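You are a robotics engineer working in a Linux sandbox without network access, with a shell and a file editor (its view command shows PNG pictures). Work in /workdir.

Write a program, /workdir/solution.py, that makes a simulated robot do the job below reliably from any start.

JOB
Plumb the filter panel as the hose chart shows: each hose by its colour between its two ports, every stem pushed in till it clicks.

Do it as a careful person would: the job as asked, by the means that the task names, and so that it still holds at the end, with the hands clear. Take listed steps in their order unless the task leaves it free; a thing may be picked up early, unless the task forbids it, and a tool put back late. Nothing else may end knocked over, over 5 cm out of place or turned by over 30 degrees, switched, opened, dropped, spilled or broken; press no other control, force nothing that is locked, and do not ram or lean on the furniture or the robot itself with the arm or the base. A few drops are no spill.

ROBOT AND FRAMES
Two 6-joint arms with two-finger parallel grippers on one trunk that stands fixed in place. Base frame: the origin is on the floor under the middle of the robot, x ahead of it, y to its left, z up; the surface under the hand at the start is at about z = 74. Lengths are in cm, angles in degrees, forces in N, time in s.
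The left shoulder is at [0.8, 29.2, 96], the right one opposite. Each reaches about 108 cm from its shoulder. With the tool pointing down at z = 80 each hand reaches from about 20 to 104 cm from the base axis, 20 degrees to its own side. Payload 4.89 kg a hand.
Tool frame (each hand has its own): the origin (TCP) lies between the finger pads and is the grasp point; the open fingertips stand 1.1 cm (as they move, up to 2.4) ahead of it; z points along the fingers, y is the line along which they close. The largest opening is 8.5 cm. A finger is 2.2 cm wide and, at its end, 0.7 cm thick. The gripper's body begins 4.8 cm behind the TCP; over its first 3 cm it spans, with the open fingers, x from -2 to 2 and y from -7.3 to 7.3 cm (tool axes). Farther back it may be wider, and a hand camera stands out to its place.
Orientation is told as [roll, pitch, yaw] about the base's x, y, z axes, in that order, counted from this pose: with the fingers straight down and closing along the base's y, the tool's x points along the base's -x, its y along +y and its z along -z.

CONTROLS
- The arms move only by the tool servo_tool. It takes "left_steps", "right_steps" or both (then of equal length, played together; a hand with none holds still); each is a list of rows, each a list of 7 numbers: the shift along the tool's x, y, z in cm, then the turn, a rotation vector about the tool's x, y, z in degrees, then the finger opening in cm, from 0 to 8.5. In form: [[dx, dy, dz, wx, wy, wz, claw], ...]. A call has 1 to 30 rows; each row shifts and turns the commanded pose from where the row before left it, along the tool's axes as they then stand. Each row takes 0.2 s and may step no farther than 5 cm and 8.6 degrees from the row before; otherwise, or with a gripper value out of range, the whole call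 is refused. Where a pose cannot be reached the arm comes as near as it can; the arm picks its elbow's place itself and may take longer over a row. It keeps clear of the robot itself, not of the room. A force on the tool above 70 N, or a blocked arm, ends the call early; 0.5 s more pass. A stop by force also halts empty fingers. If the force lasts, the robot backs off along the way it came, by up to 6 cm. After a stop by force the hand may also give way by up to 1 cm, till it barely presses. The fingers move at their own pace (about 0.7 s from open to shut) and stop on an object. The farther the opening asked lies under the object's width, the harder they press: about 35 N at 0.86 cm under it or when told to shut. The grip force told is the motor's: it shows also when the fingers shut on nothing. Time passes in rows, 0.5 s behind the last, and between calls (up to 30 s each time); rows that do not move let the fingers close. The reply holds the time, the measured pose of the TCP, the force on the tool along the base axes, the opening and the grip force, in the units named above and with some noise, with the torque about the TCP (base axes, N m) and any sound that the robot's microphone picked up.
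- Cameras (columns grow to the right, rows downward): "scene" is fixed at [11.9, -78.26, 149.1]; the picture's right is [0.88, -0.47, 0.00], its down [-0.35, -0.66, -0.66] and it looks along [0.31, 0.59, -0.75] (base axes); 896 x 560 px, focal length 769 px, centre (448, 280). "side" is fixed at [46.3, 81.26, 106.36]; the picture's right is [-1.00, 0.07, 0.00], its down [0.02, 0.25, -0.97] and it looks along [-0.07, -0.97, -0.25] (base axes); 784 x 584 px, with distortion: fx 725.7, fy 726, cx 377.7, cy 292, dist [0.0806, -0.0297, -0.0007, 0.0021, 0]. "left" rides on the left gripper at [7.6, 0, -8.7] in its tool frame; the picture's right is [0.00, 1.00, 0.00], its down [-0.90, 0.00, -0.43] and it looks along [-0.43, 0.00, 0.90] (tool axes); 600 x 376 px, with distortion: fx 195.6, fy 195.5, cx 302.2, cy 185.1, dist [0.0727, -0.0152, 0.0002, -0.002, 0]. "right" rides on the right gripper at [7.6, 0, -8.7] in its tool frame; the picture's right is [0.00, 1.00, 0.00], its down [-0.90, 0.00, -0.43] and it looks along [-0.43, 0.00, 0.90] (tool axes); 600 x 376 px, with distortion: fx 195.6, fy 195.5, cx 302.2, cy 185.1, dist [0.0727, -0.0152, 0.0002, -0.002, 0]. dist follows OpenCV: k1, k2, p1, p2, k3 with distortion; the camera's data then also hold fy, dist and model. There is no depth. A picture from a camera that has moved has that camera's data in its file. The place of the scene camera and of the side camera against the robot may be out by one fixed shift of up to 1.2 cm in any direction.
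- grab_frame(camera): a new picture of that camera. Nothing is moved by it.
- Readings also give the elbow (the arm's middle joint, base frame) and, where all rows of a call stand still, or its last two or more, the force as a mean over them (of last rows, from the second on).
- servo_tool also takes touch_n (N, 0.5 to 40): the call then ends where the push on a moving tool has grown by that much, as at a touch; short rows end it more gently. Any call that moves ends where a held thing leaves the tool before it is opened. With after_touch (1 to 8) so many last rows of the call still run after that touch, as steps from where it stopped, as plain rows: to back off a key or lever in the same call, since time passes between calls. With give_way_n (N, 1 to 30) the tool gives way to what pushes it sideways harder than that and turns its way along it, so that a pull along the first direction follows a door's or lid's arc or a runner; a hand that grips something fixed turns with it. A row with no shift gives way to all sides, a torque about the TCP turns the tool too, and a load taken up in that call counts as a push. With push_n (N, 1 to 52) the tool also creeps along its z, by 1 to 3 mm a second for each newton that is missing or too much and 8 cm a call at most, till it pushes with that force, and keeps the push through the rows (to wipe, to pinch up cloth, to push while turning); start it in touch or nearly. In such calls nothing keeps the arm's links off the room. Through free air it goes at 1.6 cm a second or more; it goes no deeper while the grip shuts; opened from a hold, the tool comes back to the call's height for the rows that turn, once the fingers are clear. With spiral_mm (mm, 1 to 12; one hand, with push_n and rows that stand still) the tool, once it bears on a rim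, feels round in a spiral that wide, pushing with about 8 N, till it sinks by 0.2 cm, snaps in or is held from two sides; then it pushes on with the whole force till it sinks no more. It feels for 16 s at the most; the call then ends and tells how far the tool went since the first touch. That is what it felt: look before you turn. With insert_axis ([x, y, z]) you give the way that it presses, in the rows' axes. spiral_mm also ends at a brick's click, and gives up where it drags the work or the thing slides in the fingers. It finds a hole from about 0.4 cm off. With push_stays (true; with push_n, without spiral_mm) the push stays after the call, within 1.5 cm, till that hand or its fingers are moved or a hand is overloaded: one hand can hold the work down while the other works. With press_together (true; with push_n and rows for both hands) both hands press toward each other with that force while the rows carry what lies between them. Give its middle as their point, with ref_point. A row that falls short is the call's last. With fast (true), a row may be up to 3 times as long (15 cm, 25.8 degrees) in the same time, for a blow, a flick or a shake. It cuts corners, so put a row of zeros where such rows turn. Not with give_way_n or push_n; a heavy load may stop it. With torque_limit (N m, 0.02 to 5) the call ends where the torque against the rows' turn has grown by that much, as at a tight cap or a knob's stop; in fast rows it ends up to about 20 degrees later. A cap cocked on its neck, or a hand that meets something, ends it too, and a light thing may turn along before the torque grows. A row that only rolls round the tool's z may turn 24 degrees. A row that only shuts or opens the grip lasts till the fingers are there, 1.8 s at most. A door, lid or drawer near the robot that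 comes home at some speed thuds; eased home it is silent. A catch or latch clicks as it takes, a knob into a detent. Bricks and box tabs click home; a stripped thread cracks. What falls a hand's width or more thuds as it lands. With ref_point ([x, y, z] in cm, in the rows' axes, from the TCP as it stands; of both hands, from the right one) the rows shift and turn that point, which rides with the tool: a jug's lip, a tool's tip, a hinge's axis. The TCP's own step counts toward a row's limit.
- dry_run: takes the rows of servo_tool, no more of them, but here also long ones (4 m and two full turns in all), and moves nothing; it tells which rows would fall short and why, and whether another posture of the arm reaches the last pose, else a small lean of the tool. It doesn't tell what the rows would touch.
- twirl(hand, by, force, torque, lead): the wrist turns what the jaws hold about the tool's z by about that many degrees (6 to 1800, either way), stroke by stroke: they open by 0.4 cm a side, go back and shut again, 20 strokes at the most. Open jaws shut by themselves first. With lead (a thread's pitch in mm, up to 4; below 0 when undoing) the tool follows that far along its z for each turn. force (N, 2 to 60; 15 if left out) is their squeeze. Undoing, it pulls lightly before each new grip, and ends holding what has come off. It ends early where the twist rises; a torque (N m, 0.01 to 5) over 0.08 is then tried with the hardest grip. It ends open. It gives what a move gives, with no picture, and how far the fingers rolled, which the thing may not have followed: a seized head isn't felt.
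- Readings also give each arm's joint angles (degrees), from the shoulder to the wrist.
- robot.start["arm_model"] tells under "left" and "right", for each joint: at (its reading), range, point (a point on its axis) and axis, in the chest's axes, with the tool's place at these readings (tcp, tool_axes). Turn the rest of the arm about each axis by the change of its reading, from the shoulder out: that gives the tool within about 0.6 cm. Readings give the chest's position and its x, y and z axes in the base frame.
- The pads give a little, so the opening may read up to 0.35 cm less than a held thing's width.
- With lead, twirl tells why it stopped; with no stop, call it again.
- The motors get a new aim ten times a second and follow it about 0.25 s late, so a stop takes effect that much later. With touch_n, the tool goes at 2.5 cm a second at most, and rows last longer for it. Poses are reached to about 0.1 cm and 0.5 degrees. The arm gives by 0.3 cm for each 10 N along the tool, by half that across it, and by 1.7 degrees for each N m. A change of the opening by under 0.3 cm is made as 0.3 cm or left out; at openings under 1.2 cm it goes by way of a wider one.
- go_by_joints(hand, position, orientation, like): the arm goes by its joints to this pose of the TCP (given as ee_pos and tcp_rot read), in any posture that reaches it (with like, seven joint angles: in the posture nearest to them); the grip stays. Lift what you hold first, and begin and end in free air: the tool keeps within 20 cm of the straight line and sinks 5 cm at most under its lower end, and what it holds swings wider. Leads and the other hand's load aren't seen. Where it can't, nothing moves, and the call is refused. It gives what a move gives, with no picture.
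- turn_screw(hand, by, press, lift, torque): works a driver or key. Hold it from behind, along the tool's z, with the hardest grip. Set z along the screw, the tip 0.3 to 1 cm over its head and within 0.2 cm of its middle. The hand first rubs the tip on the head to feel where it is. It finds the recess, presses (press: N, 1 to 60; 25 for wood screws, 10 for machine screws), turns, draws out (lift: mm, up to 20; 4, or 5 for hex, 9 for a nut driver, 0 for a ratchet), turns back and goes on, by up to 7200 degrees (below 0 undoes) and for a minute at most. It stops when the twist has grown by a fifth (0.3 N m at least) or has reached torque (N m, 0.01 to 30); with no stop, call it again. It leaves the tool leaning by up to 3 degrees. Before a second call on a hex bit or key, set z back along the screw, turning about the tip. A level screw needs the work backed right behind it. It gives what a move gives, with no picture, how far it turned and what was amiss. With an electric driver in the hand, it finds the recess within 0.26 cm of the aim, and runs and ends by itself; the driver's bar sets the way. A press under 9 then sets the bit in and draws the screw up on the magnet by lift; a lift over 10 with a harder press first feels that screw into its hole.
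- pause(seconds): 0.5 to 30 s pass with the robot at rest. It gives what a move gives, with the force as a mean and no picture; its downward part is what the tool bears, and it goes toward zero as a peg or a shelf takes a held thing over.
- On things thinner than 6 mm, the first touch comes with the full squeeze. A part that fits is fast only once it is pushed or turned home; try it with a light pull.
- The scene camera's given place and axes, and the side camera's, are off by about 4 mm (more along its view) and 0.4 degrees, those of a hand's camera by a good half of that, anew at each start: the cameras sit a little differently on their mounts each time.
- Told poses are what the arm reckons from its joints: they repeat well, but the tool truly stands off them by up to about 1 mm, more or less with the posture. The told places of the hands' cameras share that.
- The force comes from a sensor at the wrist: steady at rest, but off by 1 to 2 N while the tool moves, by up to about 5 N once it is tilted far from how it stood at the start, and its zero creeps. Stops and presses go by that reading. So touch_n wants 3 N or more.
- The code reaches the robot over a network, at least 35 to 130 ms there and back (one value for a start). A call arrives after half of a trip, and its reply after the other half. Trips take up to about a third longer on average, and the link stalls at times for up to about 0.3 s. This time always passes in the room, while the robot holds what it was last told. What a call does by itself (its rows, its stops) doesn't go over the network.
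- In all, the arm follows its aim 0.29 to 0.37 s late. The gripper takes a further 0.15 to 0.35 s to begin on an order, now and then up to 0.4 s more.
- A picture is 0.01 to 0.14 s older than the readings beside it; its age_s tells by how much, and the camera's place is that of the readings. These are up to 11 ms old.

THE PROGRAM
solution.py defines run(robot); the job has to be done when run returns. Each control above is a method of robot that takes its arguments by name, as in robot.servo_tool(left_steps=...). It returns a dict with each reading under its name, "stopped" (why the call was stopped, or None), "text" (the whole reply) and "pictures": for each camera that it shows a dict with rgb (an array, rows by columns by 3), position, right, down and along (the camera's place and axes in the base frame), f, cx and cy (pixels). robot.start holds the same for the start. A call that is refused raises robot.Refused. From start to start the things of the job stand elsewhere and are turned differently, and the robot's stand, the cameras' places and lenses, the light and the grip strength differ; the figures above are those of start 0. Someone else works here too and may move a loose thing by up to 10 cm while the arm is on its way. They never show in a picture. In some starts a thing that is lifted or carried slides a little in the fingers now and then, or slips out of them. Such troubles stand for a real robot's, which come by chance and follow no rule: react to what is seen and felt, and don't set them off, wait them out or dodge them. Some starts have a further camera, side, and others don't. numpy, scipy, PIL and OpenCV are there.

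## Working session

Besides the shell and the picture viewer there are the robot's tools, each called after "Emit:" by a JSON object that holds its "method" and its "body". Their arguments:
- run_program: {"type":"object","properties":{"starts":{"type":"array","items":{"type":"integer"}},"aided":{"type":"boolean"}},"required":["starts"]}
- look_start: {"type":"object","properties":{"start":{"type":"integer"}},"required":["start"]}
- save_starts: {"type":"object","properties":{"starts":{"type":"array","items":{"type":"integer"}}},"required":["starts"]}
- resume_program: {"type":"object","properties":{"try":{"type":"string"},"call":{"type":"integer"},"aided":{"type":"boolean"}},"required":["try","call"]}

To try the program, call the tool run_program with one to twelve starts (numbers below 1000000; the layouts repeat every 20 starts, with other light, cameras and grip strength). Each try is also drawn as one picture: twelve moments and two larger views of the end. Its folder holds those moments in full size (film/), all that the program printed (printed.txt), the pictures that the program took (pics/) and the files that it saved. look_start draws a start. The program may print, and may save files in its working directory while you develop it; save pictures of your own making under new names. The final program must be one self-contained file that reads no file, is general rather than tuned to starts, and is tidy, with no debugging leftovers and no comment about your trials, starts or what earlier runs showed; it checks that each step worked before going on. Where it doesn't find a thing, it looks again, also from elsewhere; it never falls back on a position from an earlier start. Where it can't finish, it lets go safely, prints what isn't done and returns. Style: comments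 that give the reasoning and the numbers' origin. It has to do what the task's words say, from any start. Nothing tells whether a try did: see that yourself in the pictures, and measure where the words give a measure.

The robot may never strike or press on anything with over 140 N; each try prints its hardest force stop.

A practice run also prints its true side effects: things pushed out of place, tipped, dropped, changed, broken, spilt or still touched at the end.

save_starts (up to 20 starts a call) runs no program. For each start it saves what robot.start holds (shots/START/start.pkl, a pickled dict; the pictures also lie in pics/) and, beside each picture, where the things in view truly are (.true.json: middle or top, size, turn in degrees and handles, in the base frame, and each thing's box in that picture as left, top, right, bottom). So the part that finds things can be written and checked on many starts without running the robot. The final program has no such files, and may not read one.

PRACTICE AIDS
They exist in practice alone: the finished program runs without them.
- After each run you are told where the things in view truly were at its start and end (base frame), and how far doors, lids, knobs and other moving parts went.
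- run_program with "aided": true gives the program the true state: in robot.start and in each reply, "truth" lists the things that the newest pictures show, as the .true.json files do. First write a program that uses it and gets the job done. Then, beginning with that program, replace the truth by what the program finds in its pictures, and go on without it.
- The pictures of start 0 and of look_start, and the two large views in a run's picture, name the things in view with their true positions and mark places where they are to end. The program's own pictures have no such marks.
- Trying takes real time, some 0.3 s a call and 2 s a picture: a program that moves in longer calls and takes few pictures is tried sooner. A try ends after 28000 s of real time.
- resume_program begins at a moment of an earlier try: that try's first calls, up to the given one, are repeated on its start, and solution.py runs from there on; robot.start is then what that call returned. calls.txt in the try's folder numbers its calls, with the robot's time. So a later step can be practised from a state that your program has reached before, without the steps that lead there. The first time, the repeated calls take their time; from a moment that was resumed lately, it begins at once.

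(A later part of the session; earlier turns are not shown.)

```bash
cd /workdir && cat src/z_main.py
```

```text
# ------------------------------------------------------------------------------------------------------------ the job
MOST_SHIFTS = 6                         # of loose hoses, for one link


class Plumber:
    def __init__(self, robot):
        self.arms = [Arm(robot, 'left'), Arm(robot, 'right')]
        self.room = Room(self.arms)
        self.working = None
        self.put_back = None            # how to get rid of what the hand holds, should the step fail
        self.may_have_dropped = False
        self.links = []

    @property
    def panel(self):
        return self.room.panel

    # ---- getting about
    def go(self, arm, pose, load=NO_LOAD):
        """Move through free air to the pose; False if there is no way there."""
        path = self.room.route(arm, pose, load)
        if path is None or not arm.gets_through(path):
            return False
        self.arrive(arm, pose, arm.follow(path))
        return True

    def move(self, arm, *poses, **options):
        self.arrive(arm, poses[-1], arm.move(*poses, **options))

    def arrive(self, arm, pose, stopped):
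        if stopped or arm.distance(pose) > 1.5:
            raise Trouble(f'the {arm.name} arm did not get through: {stopped or "it fell short"}')

    def take(self, arm, *poses, radius=BODY_RADIUS):
        """Bring the open fingers round a plug and shut them. A touch on the way stops the hand before it shoves
        anything; near the end it is likely to be the next plug, which a little more force wedges aside."""
        if arm.move(*poses, step=0.5, touch_n=6) and 0.2 < arm.distance(poses[-1]) < 1.2:
            arm.move(shifted(poses[-1], 0.3 * unit(poses[-1][:3] - arm.pose[:3])), poses[-1], step=0.2, touch_n=10)
        if arm.distance(poses[-1]) > 0.4:
            raise Trouble('the fingers met something on their way')
        arm.grip(0.)
        self.check_hold(arm, radius)

    def check_hold(self, arm, radius=BODY_RADIUS):
        width = float(arm.read('grip_width'))
        if abs(width - 2 * radius) > 0.28:
            raise Trouble(f'the fingers are {width:.1f} cm apart instead of {2 * radius:.1f}')

    def park(self, arm):
        if np.linalg.norm(arm.pose - arm.rest) > 3 and not self.go(arm, arm.rest):
            raise Trouble(f'the {arm.name} arm has no way back')

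    def use(self, arm):
        """Only one arm works at a time."""
        if arm is not self.working:
            self.park(self.arms[arm is self.arms[0]])
            self.working = arm

    def look_round(self, arm, choices):
        """One view for each list of poses, from the first of them that the arm can get to."""
        self.use(arm)
        return [arm.look() for poses in choices
                if any(self.go(arm, pose) for pose, room in zip(poses, self.room.clearance(arm, poses)) if room > 1.2)]

    def aim(self, point, distance, pitch, yaw):
        """A camera pose, with its target and yaw in the panel frame."""
        return camera_pose(self.panel.to_base(point), distance, pitch, self.panel.yaw + yaw)

    def views_of(self, arm, link, port, target, count, distance=22):
        return self.look_round(arm, [[pose] for pose in plan_views(self.room, arm, link, port, target, count, distance)])

    # ---- panel and chart
    def find_panel(self, arm):
        """Look down on the table, first where the panel last was, until it is in plain view."""
        spots, height = [(54, 0), (66, 0), (48, 12), (48, -12), (72, 12), (72, -12)], NOMINAL_TABLE + PORT_HEIGHT
        if self.panel:
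            spots, height = [self.panel.origin[:2], *spots], self.panel.origin[2]
        for spot in spots:
            poses = [camera_pose(np.r_[spot, height], distance, pitch, 0) for distance in (34, 39) for pitch in (8, -5)]
            for view in self.look_round(arm, [poses]):
                panel, score = search_panel(view, height)
                print('   found', round(score, 2), panel.place.round(2))
                if score > 0.45:
                    if self.panel is None or np.abs(panel.place - self.panel.place).max() > 0.7:
                        self.room.panel = panel         # else the finer place, found from the bores, stays
                    return view
        raise Trouble('the panel was not found')

    def calibrate(self, arm):
        """See the ports from three sides, which tells the panel's place from the error in the camera's mount."""
        pictures = []
        for distance in (24, 30):
            choices = [[self.aim([0, y * arm.side + yaw / 25, 0], distance, pitch, yaw)
                        for y in (0, 5, 10, 15) for pitch in ((25, 5, -15) if yaw else (5, -15))]
                       for yaw in (-90, 0, 90)[::arm.side]]
            pictures += [view.picture for view in self.look_round(arm, choices)]
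            panel, mount, sightings, error = fit_panel(pictures, self.panel, np.zeros(6), PORTS, True)
            if sightings >= 18 and error < 0.6:
                self.room.panel, arm.mount = panel, mount
                return
        raise Trouble(f'the {arm.name} camera does not see the ports clearly')

    def follow_panel(self, arm, views):
        """The panel stands loose, so its place is checked on the empty ports in every fitting picture."""
        empty = [port for port in PORTS if not any(port in link.seated for link in self.links)]
        panel, _, sightings, _ = fit_panel([view.picture for view in views], self.panel, arm.mount, empty)
        print('   panel', sightings, round(_, 2), (panel.place - self.panel.place).round(2))
        if sightings:
            self.room.panel = panel
        return sightings

    def study_chart(self, arm):
        views = []
        for y, distances in ((3, (40, 46, 52, 58)), (14, (40, 46, 52)), (-8, (40, 46, 52)), (3, (50, 56))):
            views += self.look_round(arm, [[self.aim([31, y, 7], distance, pitch, 0)
                                            for distance in distances for pitch in (-52, -45)]])
            place, score = search_chart(views[-1:], self.panel) if views else (None, 0)
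            if score > 0.5:
                self.room.chart = place
                lines = read_chart(views, place)
                if 2 * len(lines) == len(PORTS):
                    # From left to right, so that the hand always has the still empty part of the panel to lean over.
                    # A hose that spans another one's port comes after it.
                    self.links = sorted((Link(*line) for line in lines), key=lambda link: (-min(link.rows), max(link.rows)))
                    return
        raise Trouble('the chart could not be read')

    # ---- loose hoses
    def survey(self, side):
        """Views of the table on one side of the panel (1 left, -1 right, 0 the middle), and the hoses that lie there."""
        arm = self.arms[side < 0] if side else self.working
        if side:
            choices = [[self.aim([x - back, side * y, -PORT_HEIGHT], distance, pitch, 90 * side)
                        for back in (0, 5, 10, 15) for distance in (26, 31, 37) for pitch in (8, 23, -7)]
                       for x, y in ((-14, 20), (-14, 30), (-14, 40), (12, 40), (12, 30), (12, 20))]
            middle, heights = 29 * side, (0.7, 1.6)
        else:
            choices = [[self.aim([x, y * arm.side, -4], distance, pitch, yaw)
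                        for distance in (30, 35, 40) for yaw in (90 * arm.side, 0) for pitch in (8, -7)]
                       for x, y in ((-10, 14), (-10, 0), (-10, -14), (6, -14), (6, 0), (6, 14))]
            middle, heights = 0, np.arange(0.7, 8, 0.9)
        views = self.look_round(arm, choices)
        if len(views) < 2:
            return views, []
        places = np.vstack([level_grid([0, middle, z - PORT_HEIGHT], (36, 28), 0.3).reshape(-1, 3) for z in heights])
        places = self.panel.to_base(places[(side == 0) | (np.abs(places[:, :2]) > [8.5, 15]).any(1)])
        above = replace(self.room, standing={}).distance(places)        # a plug rests on something, or on a hose that does
        return views, search_hoses(views, places[(above > 0.4) & (above < 1.7)], self.panel.table)

    def find_hoses(self, link):
        """Views and hoses of a part of the table that has a hose for the link. The side of its ports is looked at first,
        unless a hose may have fallen on the panel."""
        side = 1 if max(link.rows) >= 0 else -1
        for part in (0, side, -side) if self.may_have_dropped else (side, 0, -side):
            views, hoses = self.survey(part)
            print(' survey', part, [(hose.colour, len(hose.plugs), round(float(hose.burden(hoses).max()), 1)) for hose in hoses])
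            if any(hose.colour == link.colour and (part or self.panel.abreast(hose.line)) for hose in hoses):
                return views, hoses
            self.may_have_dropped &= part != 0
        raise Trouble('no hose of that colour is to be seen')

    def look_closer(self, arm, plug, views):
        """A lying plug's pose after a last look from just above it."""
        view = arm.look(PALM_ROW)
        plug = fit_plug([view, *views], plug, 0.15, 4)
        if fit_plug([view], plug, 0.03, 1).score < 0.4:
            raise Trouble('the hose is no longer where it was')
        flat = Plug(plug.colour, [*plug.middle[:2], self.panel.table + BODY_RADIUS], plug.axis * [1, 1, 0])
        flat = fit_plug([view, *views], flat, np.array([0.1, 0.1, 0]), np.array([0, 0, 2]))
        on_table = flat.score > plug.score - 0.05 or max(plug.tip[2], plug.root[2]) < flat.middle[2] + 0.4
        return flat if on_table else plug

    def pick(self, arm, grasp, opening, views, hoses):
        self.use(arm)
        arm.grip(opening)
        pose = grasp.pose
        if not self.go(arm, shifted(pose, 5 * UP)):
            raise Trouble('there is no way to the hose')
        if grasp.radius == BODY_RADIUS:
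            plug = self.look_closer(arm, grasp.plug, views)
            pose = grasp.hold.pose(plug.tip, plug.axis, UP)
            print('   pick', plug.middle.round(2), plug.axis.round(2))
        self.put_back = lambda: self.lay_down(arm, grasp, hoses)
        self.take(arm, shifted(pose, 2 * UP), pose, radius=grasp.radius)

    def lay_down(self, arm, grasp, hoses):
        for pose in plan_laying(self.room, arm, grasp, hoses):
            if self.go(arm, shifted(pose, 6 * UP), grasp.load()):
                print('   lay', self.panel.to_panel(pose[:3]).round(1), pose[3:].round())
                self.check_hold(arm, grasp.radius)
                arm.move(pose, step=0.6, touch_n=8)
                arm.grip(2 * grasp.radius + 1)
                self.put_back = None
                return self.move(arm, shifted(arm.pose, 6 * UP))
        raise Trouble('there is no place for the hose')

    def shift_hose(self, link, views, hoses):
        """Lift a hose out of a heap, or from where it lies badly, and lay it on a free spot."""
        arm, grasp, opening, upending = plan_shift(self.room, self.arms, link, hoses)
        print(' shift', arm.name, grasp.hose.colour, grasp.plug.middle.round(1), grasp.radius, grasp.hold.slant, opening, len(upending))
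        link.attempts.append(grasp.pose)
        self.pick(arm, grasp, opening, views, hoses)
        self.move(arm, *upending, shifted([grasp.pose, *upending][-1], 9 * UP), step=1.2)
        self.check_hold(arm, grasp.radius)
        self.lay_down(arm, grasp, hoses)

    def spread_legs(self, arm, pose):
        """Open the fingers between a hose's legs. The table's friction keeps its plugs apart."""
        self.use(arm)
        arm.grip(0.)
        if not self.go(arm, shifted(pose, 4 * UP)):
            raise Trouble('there is no way to the hose')
        arm.move(shifted(pose, -0.1 * UP), step=0.4, touch_n=5)
        arm.grip(4.2)
        self.move(arm, shifted(pose, 6 * UP))

    def make_ready(self, link, views, hoses, free):
        """Do something about a hose whose plugs cannot be taken as it lies. A finger needs 2.9 cm between two plugs."""
        link.shifts += 1
        link.failures += link.shifts > MOST_SHIFTS
        for hose in free:
            if np.linalg.norm(hose.plugs[0].body - hose.plugs[1].body) < 2.9 and link.shifts % 3:
                if plan := plan_spreading(self.room, self.arms, hose):
                    print(' spread', plan[1].round(1))
                    return self.spread_legs(*plan)
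        self.shift_hose(link, views, hoses)

    # ---- plugs into ports
    def press(self, arm, hold, mouth, idle):
        """Push the plug home; True if it clicked, which takes 20 to 30 N.

        Each step aims at a force straight down, because the arm gives sideways under load and that would jam the stem.
        idle is the force that the sensor told before the plug touched."""
        clicks, aim, heights = arm.sounds.count('snap'), arm.pose[:3], []
        for push in (16, 23, 28, 33, 38, 44):
            aim += arm.lean(push * UP - (arm.read('ft_force') - idle))
            print('    lean', (point_of(arm.pose, hold.tip) - mouth).round(2), (arm.read('ft_force') - idle).round(), arm.read('grip_width'))
            heights.append(point_of(arm.pose, hold.tip)[2])
            if arm.sounds.count('snap') > clicks or arm.reading['stopped'] or heights[0] - heights[-1] > 0.45:
                break                   # so much way without a click means that the plug slides in the fingers
        if not arm.reading['stopped']:  # take the aim back to where the tool is; a stop has done that already
            arm.move(shifted(arm.pose, arm.pose[:3] - aim))
        print('   push', (point_of(arm.pose, hold.tip) - mouth).round(2), 'snap' * (arm.sounds.count('snap') > clicks))
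        return arm.sounds.count('snap') > clicks

    def tap_for_bore(self, arm, hold, mouth, yaw):
        """Tap on the port's top until the stem's tip sinks into the bore's chamfer. Sliding it about instead would
        pivot the plug in the fingers."""
        for along, across in TAPS:
            spot = mouth + along * heading(yaw) + across * heading(yaw + 90)
            arm.move(shifted(arm.pose, 0.35 * UP), hold.upright(spot + 0.35 * UP, yaw), hold.upright(spot - 0.6 * UP, yaw),
                     step=0.12, touch_n=5)
            print('    tap', round(along, 2), round(across, 2), round(point_of(arm.pose, hold.tip)[2] - mouth[2], 2))
            if point_of(arm.pose, hold.tip)[2] < mouth[2] - 0.1:
                return True
        return False

    def seat(self, arm, hold, link, port, yaw):
        """Push the held plug into the port below it until it clicks, and let go."""
        self.check_hold(arm)
        view = arm.look()
        sightings = self.follow_panel(arm, [view])
        mouth, planned = self.panel.port(port), hold
        if not sightings and looks_into(view, mouth) and port not in DARK_PORTS and link.failures < 2:
            raise Trouble(f'{port} is not where it was')        # after that it is put down to glare
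        slants = [planned.slant + pivot for pivot in (0, 7, -7)]
        while slants:
            # The plug may have slid in the fingers. A touch on the port's rim tells by how much.
            hold = hold.corrected(hold.tip, slants.pop(0))
            rim = mouth + 0.6 * heading(yaw + 90)
            self.move(arm, hold.upright(rim + 0.9 * UP, yaw), pivot=hold.tip, step=0.5, touch_n=10)
            idle = arm.read('ft_force')
            touched = arm.move(hold.upright(rim - UP, yaw), step=0.12, touch_n=5)
            self.check_hold(arm)
            slide = point_of(arm.pose, hold.tip)[2] - mouth[2]
            print('   rim', np.round([slide, hold.slant], 2), arm.read('ft_force').round())
            if not touched:
                break
            hold = hold.corrected(hold.tip + slide * hold.axis, hold.slant)
            if not self.tap_for_bore(arm, hold, mouth, yaw):
                break
            arm.servo(np.zeros((3, 6)), push_n=12, spiral_mm=3, insert_axis=hold.axis.tolist(), ref_point=hold.tip.tolist())
            print('   feel', (point_of(arm.pose, hold.tip) - mouth).round(2), (arm.reading['stopped'] or '')[28:60])
            offset = point_of(arm.pose, hold.tip) - mouth
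            if not (0.25 < -offset[2] < CATCH + 0.3 and np.linalg.norm(offset[:2]) < 0.75):
                break                   # the tip is still on the rim, or has slipped off it
            hold = hold.corrected(hold.tip - offset * [1, 1, 0] @ tool_axes(arm.pose[3:]), hold.slant)
            if -offset[2] > CATCH - 0.15:
                return self.push_home(arm, hold, link, port, yaw, idle)
            # A stem that leans by more than about 5 degrees jams half way. It can only have pivoted between the pads,
            # 3 cm above its tip, so the tip's place tells which slant to try next.
            likely = planned.slant + np.degrees((hold.tip - planned.tip) @ planned.side / 3)
            slants.sort(key=lambda slant: abs(slant - likely))
            self.move(arm, shifted(arm.pose, UP * (mouth + UP - point_of(arm.pose, hold.tip))), step=0.6)
        raise Trouble(f'the plug does not go into {port}')

    def push_home(self, arm, hold, link, port, yaw, idle):
        """Click a plug in that stands on the port's catch, and let go. If it is held askew or slides in the fingers, the
        port holds it while they move up to push on its back."""
        mouth = self.panel.port(port)
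        if not self.press(arm, hold, mouth, idle):
            arm.grip(OPEN)
            hold = PUSHING_HOLD
            self.take(arm, hold.upright(mouth - CATCH * UP, yaw), radius=TUBE_RADIUS)
            if not self.press(arm, hold, mouth, idle):
                raise Trouble(f'the plug does not click into {port}')
        link.seated.append(port)
        self.put_back = None
        self.let_go(arm, hold)

    def let_go(self, arm, hold):
        arm.grip(OPEN)
        arm.move(*way_off(arm.pose, hold))

    def first_end(self, link):
        views, hoses = self.find_hoses(link)
        # A hose under another one would take it along. Shifting does not go on for ever, though.
        free = [hose for hose in hoses if hose.colour == link.colour and len(hose.plugs) == 2
                and (hose.burden(hoses).max() < 0.35 or link.shifts >= MOST_SHIFTS)]
        options = []
        for hold in (Hold(), Hold(45), Hold(57)):
            ways = plan_first_end(self.room, self.arms, link, hold) if free else []
            for hose in free:
                for plug, hang in zip(hose.plugs, np.sign(hose.turning) * np.array([1, -1])):
                    grasp = Grasp(hose, plug, hold)
                    for arm in self.arms:
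                        extra, opening = grasp.cost(self.room, arm, hoses)
                        extra += 10 * hose.overhang(plug)
                        options += [(cost + extra + link.whim(grasp.pose), arm, grasp, opening, port, yaw, hang)
                                    for cost, *way, port, yaw in ways if way == [arm, hang] and extra < np.inf]
            if options:
                break
        else:
            return self.make_ready(link, views, hoses, free)
        _, arm, grasp, opening, port, yaw, hang = min(options, key=lambda option: option[0])
        print(' first', len(hoses), round(_), arm.name, grasp.plug.middle.round(1), opening, port, round(yaw), hang, hold.slant)
        link.attempts.append(grasp.pose)
        self.pick(arm, grasp, opening, views, hoses)
        self.move(arm, shifted(arm.pose, 9 * UP), step=2.5)
        self.check_hold(arm)
        if not self.go(arm, hold.upright(self.panel.port(port) + 6 * UP, yaw), hold.load(hang)):
            raise Trouble(f'there is no way to {port}')
        link.out, link.seen = heading(yaw + 90 * hang), None
        self.seat(arm, hold, link, port, yaw)

    def find_hanging(self, arm, link):
        """The free plug of a hose with one end seated, and the views of it. If it does not hang where it should, the
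        hose is looked at as a whole and followed from its seated end."""
        port = link.seated[0]
        anchor, seated = self.panel.port(port), self.taken_mouths()
        guess, views = hanging_plug(link.colour, hanging_line(anchor, link.out)), []
        for pose in plan_views(self.room, arm, link, port, guess.root, 4):
            views += self.look_round(arm, [[pose]])
            if len(views) >= 2:
                plug, rating = search_hanging(views, guess, seated, self.room)
                print(' hanging', arm.name, len(views), round(rating, 2), plug.middle.round(2))
                if rating > 0.55 - 0.05 * len(views) and np.linalg.norm(plug.middle - guess.middle) < 1.5:
                    link.seen = None
                    return plug, views
        whole = self.views_of(arm, link, port, anchor + 6 * UP + 3 * link.out, 4, 29)
        own = Plug(link.colour, anchor + SHOULDER * UP, -UP)
        guess = tube_end(whole + views, own, seated)
        print(' traced', len(whole), guess.middle.round(1), guess.axis.round(2))
        views += whole + self.views_of(arm, link, port, guess.root, 2)
        plug, rating = search_hanging(views, guess, seated, self.room)
        print(' strayed', len(views), round(rating, 2), plug.middle.round(2))
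        if rating < 0.15:
            raise Trouble('the hanging plug is not to be seen')
        first, second = (trace_tube(views, end, HALF_STEPS)[0][0] for end in (own, plug))
        link.seen = self.panel.to_panel(np.vstack([own.body, first, second[::-1]]))
        return plug, views

    def second_end(self, link):
        first, hold = link.seated[0], DEEP_HOLD
        line = hanging_line(self.panel.port(first), link.out)
        arm = min(self.arms, key=lambda arm: 4 * (arm is not self.working)
                  + plan_second_end(self.room, arm, link, hanging_plug(link.colour, line), first, line)[0])
        self.use(arm)
        arm.grip(OPEN)
        plug, views = self.find_hanging(arm, link)
        self.note_hoses()
        self.follow_panel(arm, views)
        cost, grasp, carry = plan_second_end(self.room, arm, link, plug, first, link.line(self.panel))
        print(' second', round(min(cost, 999)), cost < np.inf and (grasp[3:].round(), carry[-1][5]))
        if cost == np.inf or (link.seen is not None and link.failures % 3 == 2):    # a stray plug gets two tries first
            return self.rehang(link, plug)
        link.attempts.append(grasp)
        if not self.go(arm, before_grasp(grasp, 6)):
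            raise Trouble('there is no way to the hanging plug')
        plug = search_hanging(views + [arm.look(PALM_ROW)], plug, self.taken_mouths(), self.room)[0]
        print(' final', plug.middle.round(2), plug.axis.round(2))
        grasp = hold.pose(plug.tip, plug.axis, tool_axes(grasp[3:]) @ hold.side)
        self.take(arm, before_grasp(grasp, 4), grasp)
        carry.insert(0, shifted(grasp, 1.5 * UP + 0.5 * unit((plug.middle - line[0]) * [1, 1, 0])))
        self.put_back = lambda: arm.move(*carry[np.argmin([arm.distance(pose) for pose in carry])::-1], grasp,
                                         pivot=hold.tip, touch_n=10)
        self.move(arm, *carry, pivot=hold.tip, step=2.5)
        self.seat(arm, hold, link, link.other(first), carry[-1][5])

    def rehang(self, link, plug):
        """Bring a hanging plug out of a gap that is too narrow for the fingers. Higher up, at its tube, there is room."""
        link.failures += 1
        plans = {arm: plan_rehanging(self.room, arm, link, plug) for arm in self.arms}
        arm = min(plans, key=lambda arm: plans[arm][0])
        cost, (start, grasp, *carry, _) = plans[arm]
        print(' rehang', arm.name, round(cost, 1), grasp.round(1), carry[-1].round(1))
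        link.attempts.append(grasp)
        self.use(arm)
        arm.grip(NARROW)
        if cost == np.inf or not self.go(arm, start):
            raise Trouble('the hanging plug cannot be reached')
        self.take(arm, grasp, radius=TUBE_RADIUS)
        arm.move(*carry, step=1.2, touch_n=8)       # as far as the tube lets it; a harder pull could unseat the hose
        link.seen = None
        arm.grip(NARROW)
        self.move(arm, before_grasp(arm.pose, 5))

    def taken_mouths(self):
        return np.array([self.panel.port(port) for link in self.links for port in link.seated])

    def note_hoses(self):
        """Tell the room how the hoses stand on the panel."""
        self.room.standing = {link: self.panel.to_panel(link.line(self.panel)) for link in self.links if link.seated}

    # ---- checking and mending
    def recover(self):
        """Put back what the hand holds, and get the hand into free air."""
        arm, put_back, self.put_back = self.working, self.put_back, None
        if put_back and arm.opening == 0:
            if arm.grip(0.) > 0.3:
                arm.move(shifted(arm.pose, 4 * UP), step=1.5)
                with suppress(Trouble):
                    put_back()
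            else:
                self.may_have_dropped = True
        arm.grip(OPEN)
        arm.move(shifted(arm.pose, 3 * UP - 3 * tool_axes(arm.pose[3:])[:, 2]), step=2)

    def review(self):
        """Look where the panel is and what its ports have in them, and push home a plug that stands loose."""
        arm = self.working
        above = self.find_panel(arm)
        choices = [[self.aim([0, y, 0], distance, pitch, yaw + more)
                    for distance in (28, 33, 38) for pitch in (-35, -22) for more in (0, -np.sign(yaw) * 15)]
                   for y, yaw in ((-10, 60), (-8, 10), (8, -10), (10, -60))[::-arm.side]]
        views = self.look_round(arm, choices)
        self.follow_panel(arm, [above, *views])
        for link in [link for link in self.links if link.seated or link.failures]:
            for port in link.ports:
                rise = plug_rise(views, link.colour, self.panel.port(port))
                print('   review', port, port in link.seated, rise)
                if (rise is not None and rise < 0.15) if port in link.seated else rise is None:
                    continue
                closer = self.views_of(self.working, link, port, self.panel.port(port) + BODY_LENGTH * UP, 3)
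                rise = plug_rise(closer if len(closer) > 1 else closer + views, link.colour, self.panel.port(port))
                print('   closer', port, len(closer), rise)
                if port in link.seated and (rise is None or rise > 0.3):
                    link.seated.remove(port)
                if port not in link.seated and rise is not None:
                    self.push_again(link, port, rise)
        self.note_hoses()

    def push_again(self, link, port, rise):
        """Take a plug that stands in its port, and push it home."""
        mouth, hold, yaws = self.panel.port(port), PUSHING_HOLD, np.arange(-180., 180, 15)
        room = self.room.including(link, [mouth - 5 * UP])
        poses = np.array([hold.upright(mouth + (rise + 0.3 - STEM_LENGTH) * UP, yaw) for yaw in yaws])
        costs = np.array([seat_costs(room, arm, hold, port, yaws) + link.whim(poses) for arm in self.arms])
        which, best = np.unravel_index(costs.argmin(), costs.shape)
        arm, pose = self.arms[which], poses[best]
        link.attempts.append(pose)
        self.use(arm)
        arm.grip(OPEN)
        near, far = way_off(pose, hold)
        if not self.go(arm, far):
            raise Trouble(f'there is no way to the plug in {port}')
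        idle = arm.read('ft_force')
        self.take(arm, near, pose, radius=TUBE_RADIUS)
        if self.press(arm, hold, mouth, idle) or rise < 0.3:        # one that is already home does not click again
            link.seated.append(port)
        self.let_go(arm, hold)

    def pops(self):
        """How often a plug has been heard to come out of its port."""
        return sum(arm.sounds.count('pop') for arm in self.arms)

    def prepare(self):
        left, right = self.arms
        self.find_panel(right)
        self.calibrate(right)
        self.study_chart(right)
        self.calibrate(left)

    def work(self):
        """One step after the other. The panel is reviewed after any trouble, and at the end. A link that keeps failing
        waits for the others, and is given up in the end."""
        sure = True
        for _ in range(60):
            link = min([link for link in self.links if len(link.seated) < 2 and link.failures < 8],
                       key=lambda link: link.failures // 4, default=None)
            if link is None and sure:
                return
            pops = self.pops()
            print(' ##', link, sure, round(self.working.reading['t']))
            try:
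                if not sure:
                    self.review()
                elif link.seated:
                    self.second_end(link)
                else:
                    self.first_end(link)
                sure = (not sure or any(len(link.seated) < 2 for link in self.links)) and self.pops() == pops
            except Trouble as trouble:
                print(f'{link or "last check"}: {trouble}')
                if link:
                    link.failures += 1
                self.recover()
                sure = not sure         # a review that fails is not repeated at once
            self.note_hoses()

    def finish(self):
        """Take both hands away, and tell what is not done."""
        for arm in self.arms:
            with suppress(Trouble):
                self.park(arm)
        for link in self.links:
            if len(link.seated) < 2:
                print(f'Not done: {link}')


def run(robot):
    plumber = Plumber(robot)
    try:
        plumber.prepare()
        plumber.work()
    except Trouble as trouble:
        print(f'The job is not finished: {trouble}')
    plumber.finish()
```

```bash
cd /workdir && cat src/a_head.py src/b_view.py src/g_plugs.py
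```

```text
"""Plumb the filter panel as its hose chart shows.

Each hose is a springy U with a plug at both ends. One plug is taken off the table and clicked into its port. The
other one then hangs beside it; it is found by the hand camera, taken, and clicked into the second port.
Lengths are in cm, angles in degrees, forces in N, all in the robot's base frame unless a comment says otherwise.
"""
from contextlib import suppress
from dataclasses import dataclass, field, replace
from itertools import combinations, product

import cv2
import numpy as np
from scipy.optimize import least_squares
from scipy.sparse.csgraph import dijkstra
from scipy.spatial import cKDTree
from scipy.spatial.transform import Rotation

# ---------------------------------------------------------------------------------------------------- the equipment
# Panel frame: origin between the pump's ports at the height of the port tops, x toward the chart, y to the left.
# The sizes of the panel and the hoses are measured in calibrated hand-camera pictures.
PORTS = {'FEED': (-5.6, 18), 'SEDIMENT IN': (5.6, 12), 'SEDIMENT OUT': (-5.6, 12), 'CARBON IN': (5.6, 6),
         'CARBON OUT': (-5.6, 6), 'PUMP IN': (5.6, 0), 'PUMP OUT': (-5.6, 0), 'MEMBRANE IN': (5.6, -6),
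         'PURE': (0, -6), 'WASTE': (-5.6, -6), 'METER IN': (5.6, -12), 'METER OUT': (-5.6, -12),
         'TANK': (5.6, -18), 'DRAIN': (-5.6, -18)}
PORT_GRID = np.array([(x, y, 0) for x, y in PORTS.values()], float)
DARK_PORTS = ('TANK', 'DRAIN')          # their tops are dark grey, so shade or glare can hide their bores
PORT_HEIGHT = 7.2                       # port tops above the table
POST_RADIUS = 1.25                      # of the post round each port
CARTRIDGES = [(12, -3.9, 2.1), (6, -3.9, 2.1), (0, -3.9, 2.3), (-6, -3.9, 2.1), (-12, -4.6, 1.4)]       # y, z, radius
PLATE = (10.5, 21.6, 1.0)               # half depth, half width and thickness of the base plate
STOCK_CORNER = (24, -70, -9), (60, -33, 4.5)    # room for the carton behind, from the panel's origin along the base's axes
NOMINAL_TABLE = 74.0                    # from the robot's description; the panel's measured height replaces it

BODY_RADIUS, BODY_LENGTH = 0.7, 2.6     # a plug's coloured body
STEM_RADIUS, STEM_LENGTH = 0.32, 1.6    # its white stem, which goes into the port up to the body
PLUG_LENGTH = BODY_LENGTH + STEM_LENGTH
CATCH = 1.05                            # so far it slides in freely; the rest takes a push
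TUBE_RADIUS, TUBE_LENGTH = 0.3, 28.8
COLOURS = ('red', 'yellow', 'blue', 'black')

UP = np.array([0., 0., 1.])


class Trouble(Exception):
    """A step did not work out; the text says how."""


# ---------------------------------------------------------------------------------------------------------- geometry
FINGERS_DOWN = np.diag([-1., 1., -1.])


def unit(v):
    v = np.asarray(v, float)
    return v / np.maximum(np.linalg.norm(v, axis=-1, keepdims=True), 1e-12)


def heading(degrees):
    """The level unit vector (or vectors) with this azimuth."""
    a = np.radians(degrees)
    return np.stack([np.cos(a), np.sin(a), np.zeros_like(a)], -1)


def azimuth(v):
    v = np.asarray(v)
    return np.degrees(np.arctan2(v[..., 1], v[..., 0]))


def wrapped(degrees):
    return (np.asarray(degrees) + 180) % 360 - 180


def angle_between(a, b):
    return np.degrees(np.arccos(np.clip(np.sum(unit(a) * unit(b), -1), -1, 1)))


def about_z(degrees):
    return Rotation.from_euler('z', degrees, degrees=True).as_matrix()


def tool_axes(angles):
    """Roll, pitch and yaw as the robot tells them -> matrix whose columns are the tool's axes."""
    return Rotation.from_euler('xyz', angles, degrees=True).as_matrix() @ FINGERS_DOWN


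def tool_angles(axes):
    return Rotation.from_matrix(axes @ FINGERS_DOWN).as_euler('xyz', degrees=True)


def pose_with(point, at, angles):
    """The pose (x, y, z, roll, pitch, yaw) in which this point of the tool frame lies at the given place."""
    return np.r_[at - tool_axes(angles) @ point, angles]


def point_of(pose, point):
    return pose[:3] + np.asarray(point) @ tool_axes(pose[3:]).T


def shifted(pose, by):
    return pose + np.r_[by, 0, 0, 0]


def segment_distance(points, a, b):
    along = np.clip((points - a) @ (b - a) / np.sum((b - a) ** 2), 0, 1)
    return np.linalg.norm(points - a - along[..., None] * (b - a), axis=-1)


def box_distance(points, low, high):
    gap = np.maximum(np.asarray(low) - points, points - np.asarray(high))
    return np.linalg.norm(np.maximum(gap, 0), axis=-1) + np.minimum(gap.max(-1), 0)


def first_in_cell(coordinates, count):
    """Marks the first few rows that fall into each unit cell."""
    cells = np.round(coordinates) @ 257. ** np.arange(coordinates.shape[1])
    order = np.argsort(cells, kind='stable')
    marks = np.zeros(len(cells), bool)
    marks[order] = np.arange(len(cells)) - np.searchsorted(cells[order], cells[order]) < count
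    return marks


def climb(score, spreads, rounds):
    """The offsets that maximise score(offsets, round), by cross-entropy search from zero with the given spreads."""
    random = np.random.default_rng(0)
    mean, spread = np.zeros(len(spreads)), np.diag(np.square(spreads))
    for number in range(rounds):
        guesses = random.multivariate_normal(mean, spread, 220)
        best = guesses[np.argsort(score(guesses, number))[-30:]]
        mean, spread = best.mean(0), 0.25 * spread + np.cov(best.T)
    return mean

# ----------------------------------------------------------------------------------------------------------- cameras
CAMERA = np.array([7.6, 0., -8.7])      # the hand camera's place in the tool frame
FINGER_ROW = 210                        # the fingers never reach above this row of its picture
PALM_ROW = 335                          # between them it sees down to this one


class View:
    """One picture with its camera. mount corrects the told place: a shift and a turn in the camera's own axes."""

    def __init__(self, picture, mount, last_row=FINGER_ROW):
        self.picture, self.rgb, self.last_row = picture, picture['rgb'], last_row
        u, _, vt = np.linalg.svd(np.array([picture['right'], picture['down'], picture['along']], float))
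        self.centre = np.array(picture['position'], float) + mount[:3] @ u @ vt
        self.axes = Rotation.from_rotvec(mount[3:]).as_matrix() @ u @ vt
        self.focal = np.array([picture['f'], picture.get('fy', picture['f'])], float)
        self.middle = np.array([picture['cx'], picture['cy']], float)
        self.distortion = np.array(picture.get('dist', np.zeros(5)), float)
        self.maps = {}

    def tint(self, colour):
        """How strongly each pixel shows the colour, scaled so that a hose or stem stands about 1 above the table.

        The hues are differences of channels over the brightest one, which neither shade nor exposure changes much."""
        if colour not in self.maps:
            r, g, b = self.rgb.astype(np.float32).transpose(2, 0, 1)
            top = np.maximum(np.maximum(r, g), b) + 25
            self.maps[colour] = {
                'red': lambda: np.clip((r - g - np.abs(g - b)) / top / 0.5, 0, 1.2),
                'yellow': lambda: np.clip((np.minimum(r, g) - b - np.abs(r - g) / 2) / top / 0.35, 0.1, 1.3),
                'blue': lambda: np.clip((b - r) / top / 0.6, -0.25, 1.2),
                'black': lambda: -np.log(top) / 0.75,
                'white': lambda: np.log(np.minimum(np.minimum(r, g), b) + 25) / 0.7}[colour]()
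        return self.maps[colour]

    def streaks(self, colour):
        """The tint above that of the surroundings, for things up to about 3 cm wide."""
        if ('streaks', colour) not in self.maps:
            tint = cv2.GaussianBlur(self.tint(colour), (0, 0), 0.7)
            self.maps['streaks', colour] = cv2.morphologyEx(tint, cv2.MORPH_TOPHAT, np.ones((19, 19)))
        return self.maps['streaks', colour]

    def shows(self, points):
        """Whether the points lie in the picture, above the fingers."""
        column, row = np.moveaxis(self.pixel(points), -1, 0)
        return (column > 5) & (column < self.rgb.shape[1] - 6) & (row > 5) & (row < self.last_row)

    def pixel(self, points):
        """Column and row of each point. What lies far outside the view is held at the picture's outskirts."""
        q = (np.asarray(points, float) - self.centre) @ self.axes.T
        depth = np.maximum(q[..., 2], 1e-3)
        x, y = np.clip(q[..., 0] / depth, -1.8, 1.8), np.clip(q[..., 1] / depth, -1.2, 1.2)
        k1, k2, p1, p2, k3 = self.distortion
        r2 = x * x + y * y
        gain = 1 + r2 * (k1 + r2 * (k2 + r2 * k3))
        return np.stack([x * gain + 2 * p1 * x * y + p2 * (r2 + 2 * x * x),
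                         y * gain + 2 * p2 * x * y + p1 * (r2 + 2 * y * y)], -1) * self.focal + self.middle

    def sample(self, image, points):
        """The image's values where the points appear."""
        pixels = self.pixel(points).astype(np.float32)
        flat = np.pad(pixels.reshape(-1, 2), ((0, -pixels[..., 0].size % 1024), (0, 0))).reshape(-1, 1024, 2)
        values = cv2.remap(image, flat, None, cv2.INTER_LINEAR, borderMode=cv2.BORDER_REPLICATE)
        return values.reshape(-1, *image.shape[2:])[:pixels[..., 0].size].reshape(pixels.shape[:-1] + image.shape[2:])


def level_grid(middle, half, step):
    """Points on the level plane through middle; the first index runs along x, the second along y."""
    x, y = (np.arange(-round(h / step), round(h / step) + 1) * step for h in half)
    return np.stack(np.broadcast_arrays(x[:, None], y[None, :], 0.), -1) + middle


def camera_pose(target, distance, pitch, yaw):
    """The hand pose that shows the target from this distance, 18 degrees above the picture's middle.

    That is the middle of the part of the picture that the fingers leave free."""
    return pose_with(CAMERA + distance * np.array([-0.13, 0., 0.99]), target, [0., pitch, yaw])


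# ---------------------------------------------------------------------------------------------------- finding plugs
class Plug:
    """A plug's middle and its axis, which points toward the stem's tip."""

    def __init__(self, colour, middle, axis, score=0.):
        self.colour, self.middle, self.axis, self.score = colour, np.array(middle, float), unit(axis), score
        self.tip, self.root = self.middle + self.axis * PLUG_LENGTH / 2, self.middle - self.axis * PLUG_LENGTH / 2
        self.body = self.root + self.axis * BODY_LENGTH / 2


# A plug's outline as points: place along the axis from its middle, place across it, the outward direction along and
# across, the radius of the round end that an oblique view adds there, and the part that the point belongs to.
SIDES, ENDS, TUBE, STEM, COLLAR = range(5)
SHOULDER = PLUG_LENGTH / 2 - STEM_LENGTH
BLUR = 0.05                             # a strong colour spreads this far over its edge in a picture
OUTLINE = np.array(
    [(s, side * BODY_RADIUS, 0, side, 0, SIDES) for s in (-1.75, -1.3, -0.8, -0.3, 0.15) for side in (-1, 1)]
    + [(s, side * 0.45, out, 0, 0.45, ENDS) for s, out in ((SHOULDER, 1), (-PLUG_LENGTH / 2, -1)) for side in (-1, 1)]
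    + [(s, side * TUBE_RADIUS, 0, side, 0, TUBE) for s in (-2.7, -3.2) for side in (-1, 1)]
    + [(s, side * STEM_RADIUS, 0, side, 0, STEM) for s in (1.2, 1.7) for side in (-1, 1)]
    + [(PLUG_LENGTH / 2, 0, 1, 0, 0.25, STEM), (SHOULDER, 0, -1, 0, -0.2, COLLAR)])


def outline_contrast(views, colour, middles, axes, gap, all_show=False):
    """For each guess of a plug's pose, the mean step in tint across each part of its outline, over the views that
    show it. The tint is sampled this gap inside and outside the edge."""
    along, across, out_along, out_across, rim, part = OUTLINE.T
    along, across = along + BLUR * out_along, across + BLUR * out_across
    weights = (part[:, None] == np.arange(5)) / np.bincount(part.astype(int))
    total, count = np.zeros((len(middles), 5)), np.zeros((len(middles), 1))
    for view in views:
        seen = view.shows(middles + 2 * axes) & view.shows(middles - 2 * axes) | all_show
        middle, axis = middles[seen, None], axes[seen, None]
        ray = unit(middle - view.centre)
        sideways = unit(np.cross(axis, ray))
        onward, slant = np.cross(ray, sideways), np.abs(np.sum(axis * ray, -1, keepdims=True))
        edge = middle + along[:, None] * axis + across[:, None] * sideways + (rim * out_along)[:, None] * slant * onward
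        outward = gap * (out_along[:, None] * onward + out_across[:, None] * sideways)
        if seen.any():
            pairs = np.stack([edge - outward, edge + outward])
            inside, outside = np.concatenate([view.sample(view.tint(colour), pairs[:, :, part < STEM]),
                                              view.sample(view.tint('white'), pairs[:, :, part >= STEM])], 2)
            total[seen] += (inside - outside) @ weights
            count[seen] += 1
    return total / np.maximum(count, 1)


def plug_likeness(contrast):
    """About 1 for a plug in plain view. It is low unless the body's sides and ends, collar and tube are all there."""
    needed = np.min(contrast[:, [SIDES, ENDS, COLLAR, TUBE]] * [1, 1.3, 1.2, 2.5], 1)
    return 0.5 * needed + contrast @ [0.1, 0.15, 0.05, 0.15, 0.05]


def fit_plug(views, guess, shift, turn, penalty=None):
    """Move a plug to where its outline fits the views best, going from coarse edges to fine ones.

    shift and turn are the spreads of the search along and about the base's axes; penalty weighs unlikely poses."""
    gaps = np.r_[np.full(3, 0.32), np.linspace(0.3, 0.13, 9)]
    views = [view for view in views if view.shows(guess.tip) and view.shows(guess.root)]     # the same ones for all poses

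    def moved(offsets):
        return guess.middle + offsets[..., :3], Rotation.from_rotvec(offsets[..., 3:], degrees=True).apply(guess.axis)

    def fit(offsets, number):
        contrast = outline_contrast(views, guess.colour, *moved(offsets), gaps[number], True)
        return contrast @ [1, 0.4, 0.3, 0.15, 0] - (penalty(*moved(offsets)) if penalty else 0)

    middle, axis = moved(climb(fit, np.r_[np.ones(3) * shift, np.ones(3) * turn], len(gaps)))
    score = plug_likeness(outline_contrast(views, guess.colour, middle[None], axis[None], 0.32, True))[0]
    return Plug(guess.colour, middle, axis, score)


def plug_rise(views, colour, mouth):
    """How far a plug in a port stands above its seat, or None if the port has none.

    The body's sides and the tube together show 0.5 or more where there is a plug, and 0.2 at most where there is none."""
    views = [view for view in views if view.shows(mouth) and view.shows(mouth + 4 * UP)]
    plug = fit_plug(views, Plug(colour, mouth + (SHOULDER + 0.3) * UP, -UP), np.array([0.1, 0.1, 0.3]), 1)
    sides = outline_contrast(views, colour, plug.middle[None], plug.axis[None], 0.22, True)[0, SIDES]
    tube = tube_likeness(views, colour, plug.root + np.linspace(0.8, 2.4, 5)[:, None] * UP, -plug.axis).mean()
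    rise = plug.middle - SHOULDER * UP - mouth
    return rise[2] if sides + tube > 0.38 and np.linalg.norm(rise[:2]) < 0.6 and -0.7 < rise[2] < STEM_LENGTH else None


def mean_seen(views, points, measure):
    """The mean of measure(view) over the views that show each point; 0 where none does."""
    seen = np.array([view.shows(points) for view in views])
    return np.sum(seen * np.array([measure(view) for view in views]), 0) / np.maximum(seen.sum(0), 1)


def search_plugs(views, colour, places, axes, penalty, most):
    """The plugs of a colour whose bodies are at some of the places with about one of the axes, best first.

    A patch of the colour as thick as a body, with something much whiter a stem's distance away, is worth a full test."""
    def thickness(view):
        width = 2 * BODY_RADIUS * view.focal[0] / np.median(np.linalg.norm(places - view.centre, axis=1))
        core = cv2.erode(cv2.GaussianBlur(view.tint(colour), (0, 0), width / 8), np.ones((max(int(width / 3), 1),) * 2))
        patches = cv2.morphologyEx(core, cv2.MORPH_TOPHAT, np.ones((int(3.5 * width) | 1,) * 2))
        return np.minimum(view.sample(patches, places), 0.8)

    def stem_contrast(view):
        body, stem, tube = view.sample(view.tint('white'), bodies + np.array([0, 2.1, -2.1])[:, None, None] * axes)
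        return np.minimum(stem - np.maximum(body, tube), 0.8)

    thick = mean_seen(views, places, thickness)
    spots = np.argsort(-thick)[:min(np.sum(thick > 0.3), 12000)]
    if len(spots) == 0:
        return []
    bodies, thick = np.repeat(places[spots], len(axes), 0), np.repeat(thick[spots], len(axes))
    axes = np.tile(axes, (len(spots), 1))
    promising = np.argsort(-mean_seen(views, bodies, stem_contrast) - thick)
    promising = promising[first_in_cell(bodies[promising] / 1.2, 50)][:15000]     # lest dark patches crowd plugs out
    bodies, axes = bodies[promising], axes[promising]
    middles = bodies + axes * STEM_LENGTH / 2
    score = plug_likeness(outline_contrast(views, colour, middles, axes, 0.32))
    plugs = []
    for _ in range(most):
        best = score.argmax()
        if score[best] < 0.3:
            break
        plug = fit_plug(views, Plug(colour, middles[best], axes[best]), 0.25, 7, penalty)
        score[np.linalg.norm(bodies - bodies[best], axis=1) < 1] = 0
        score[segment_distance(bodies, plug.root, plug.middle) < 1] = 0
        if plug.score > 0.3 and all(np.linalg.norm(plug.body - other.body) > 1.1 for other in plugs):
            plugs.append(plug)
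    return sorted(plugs, key=lambda plug: -plug.score)
```

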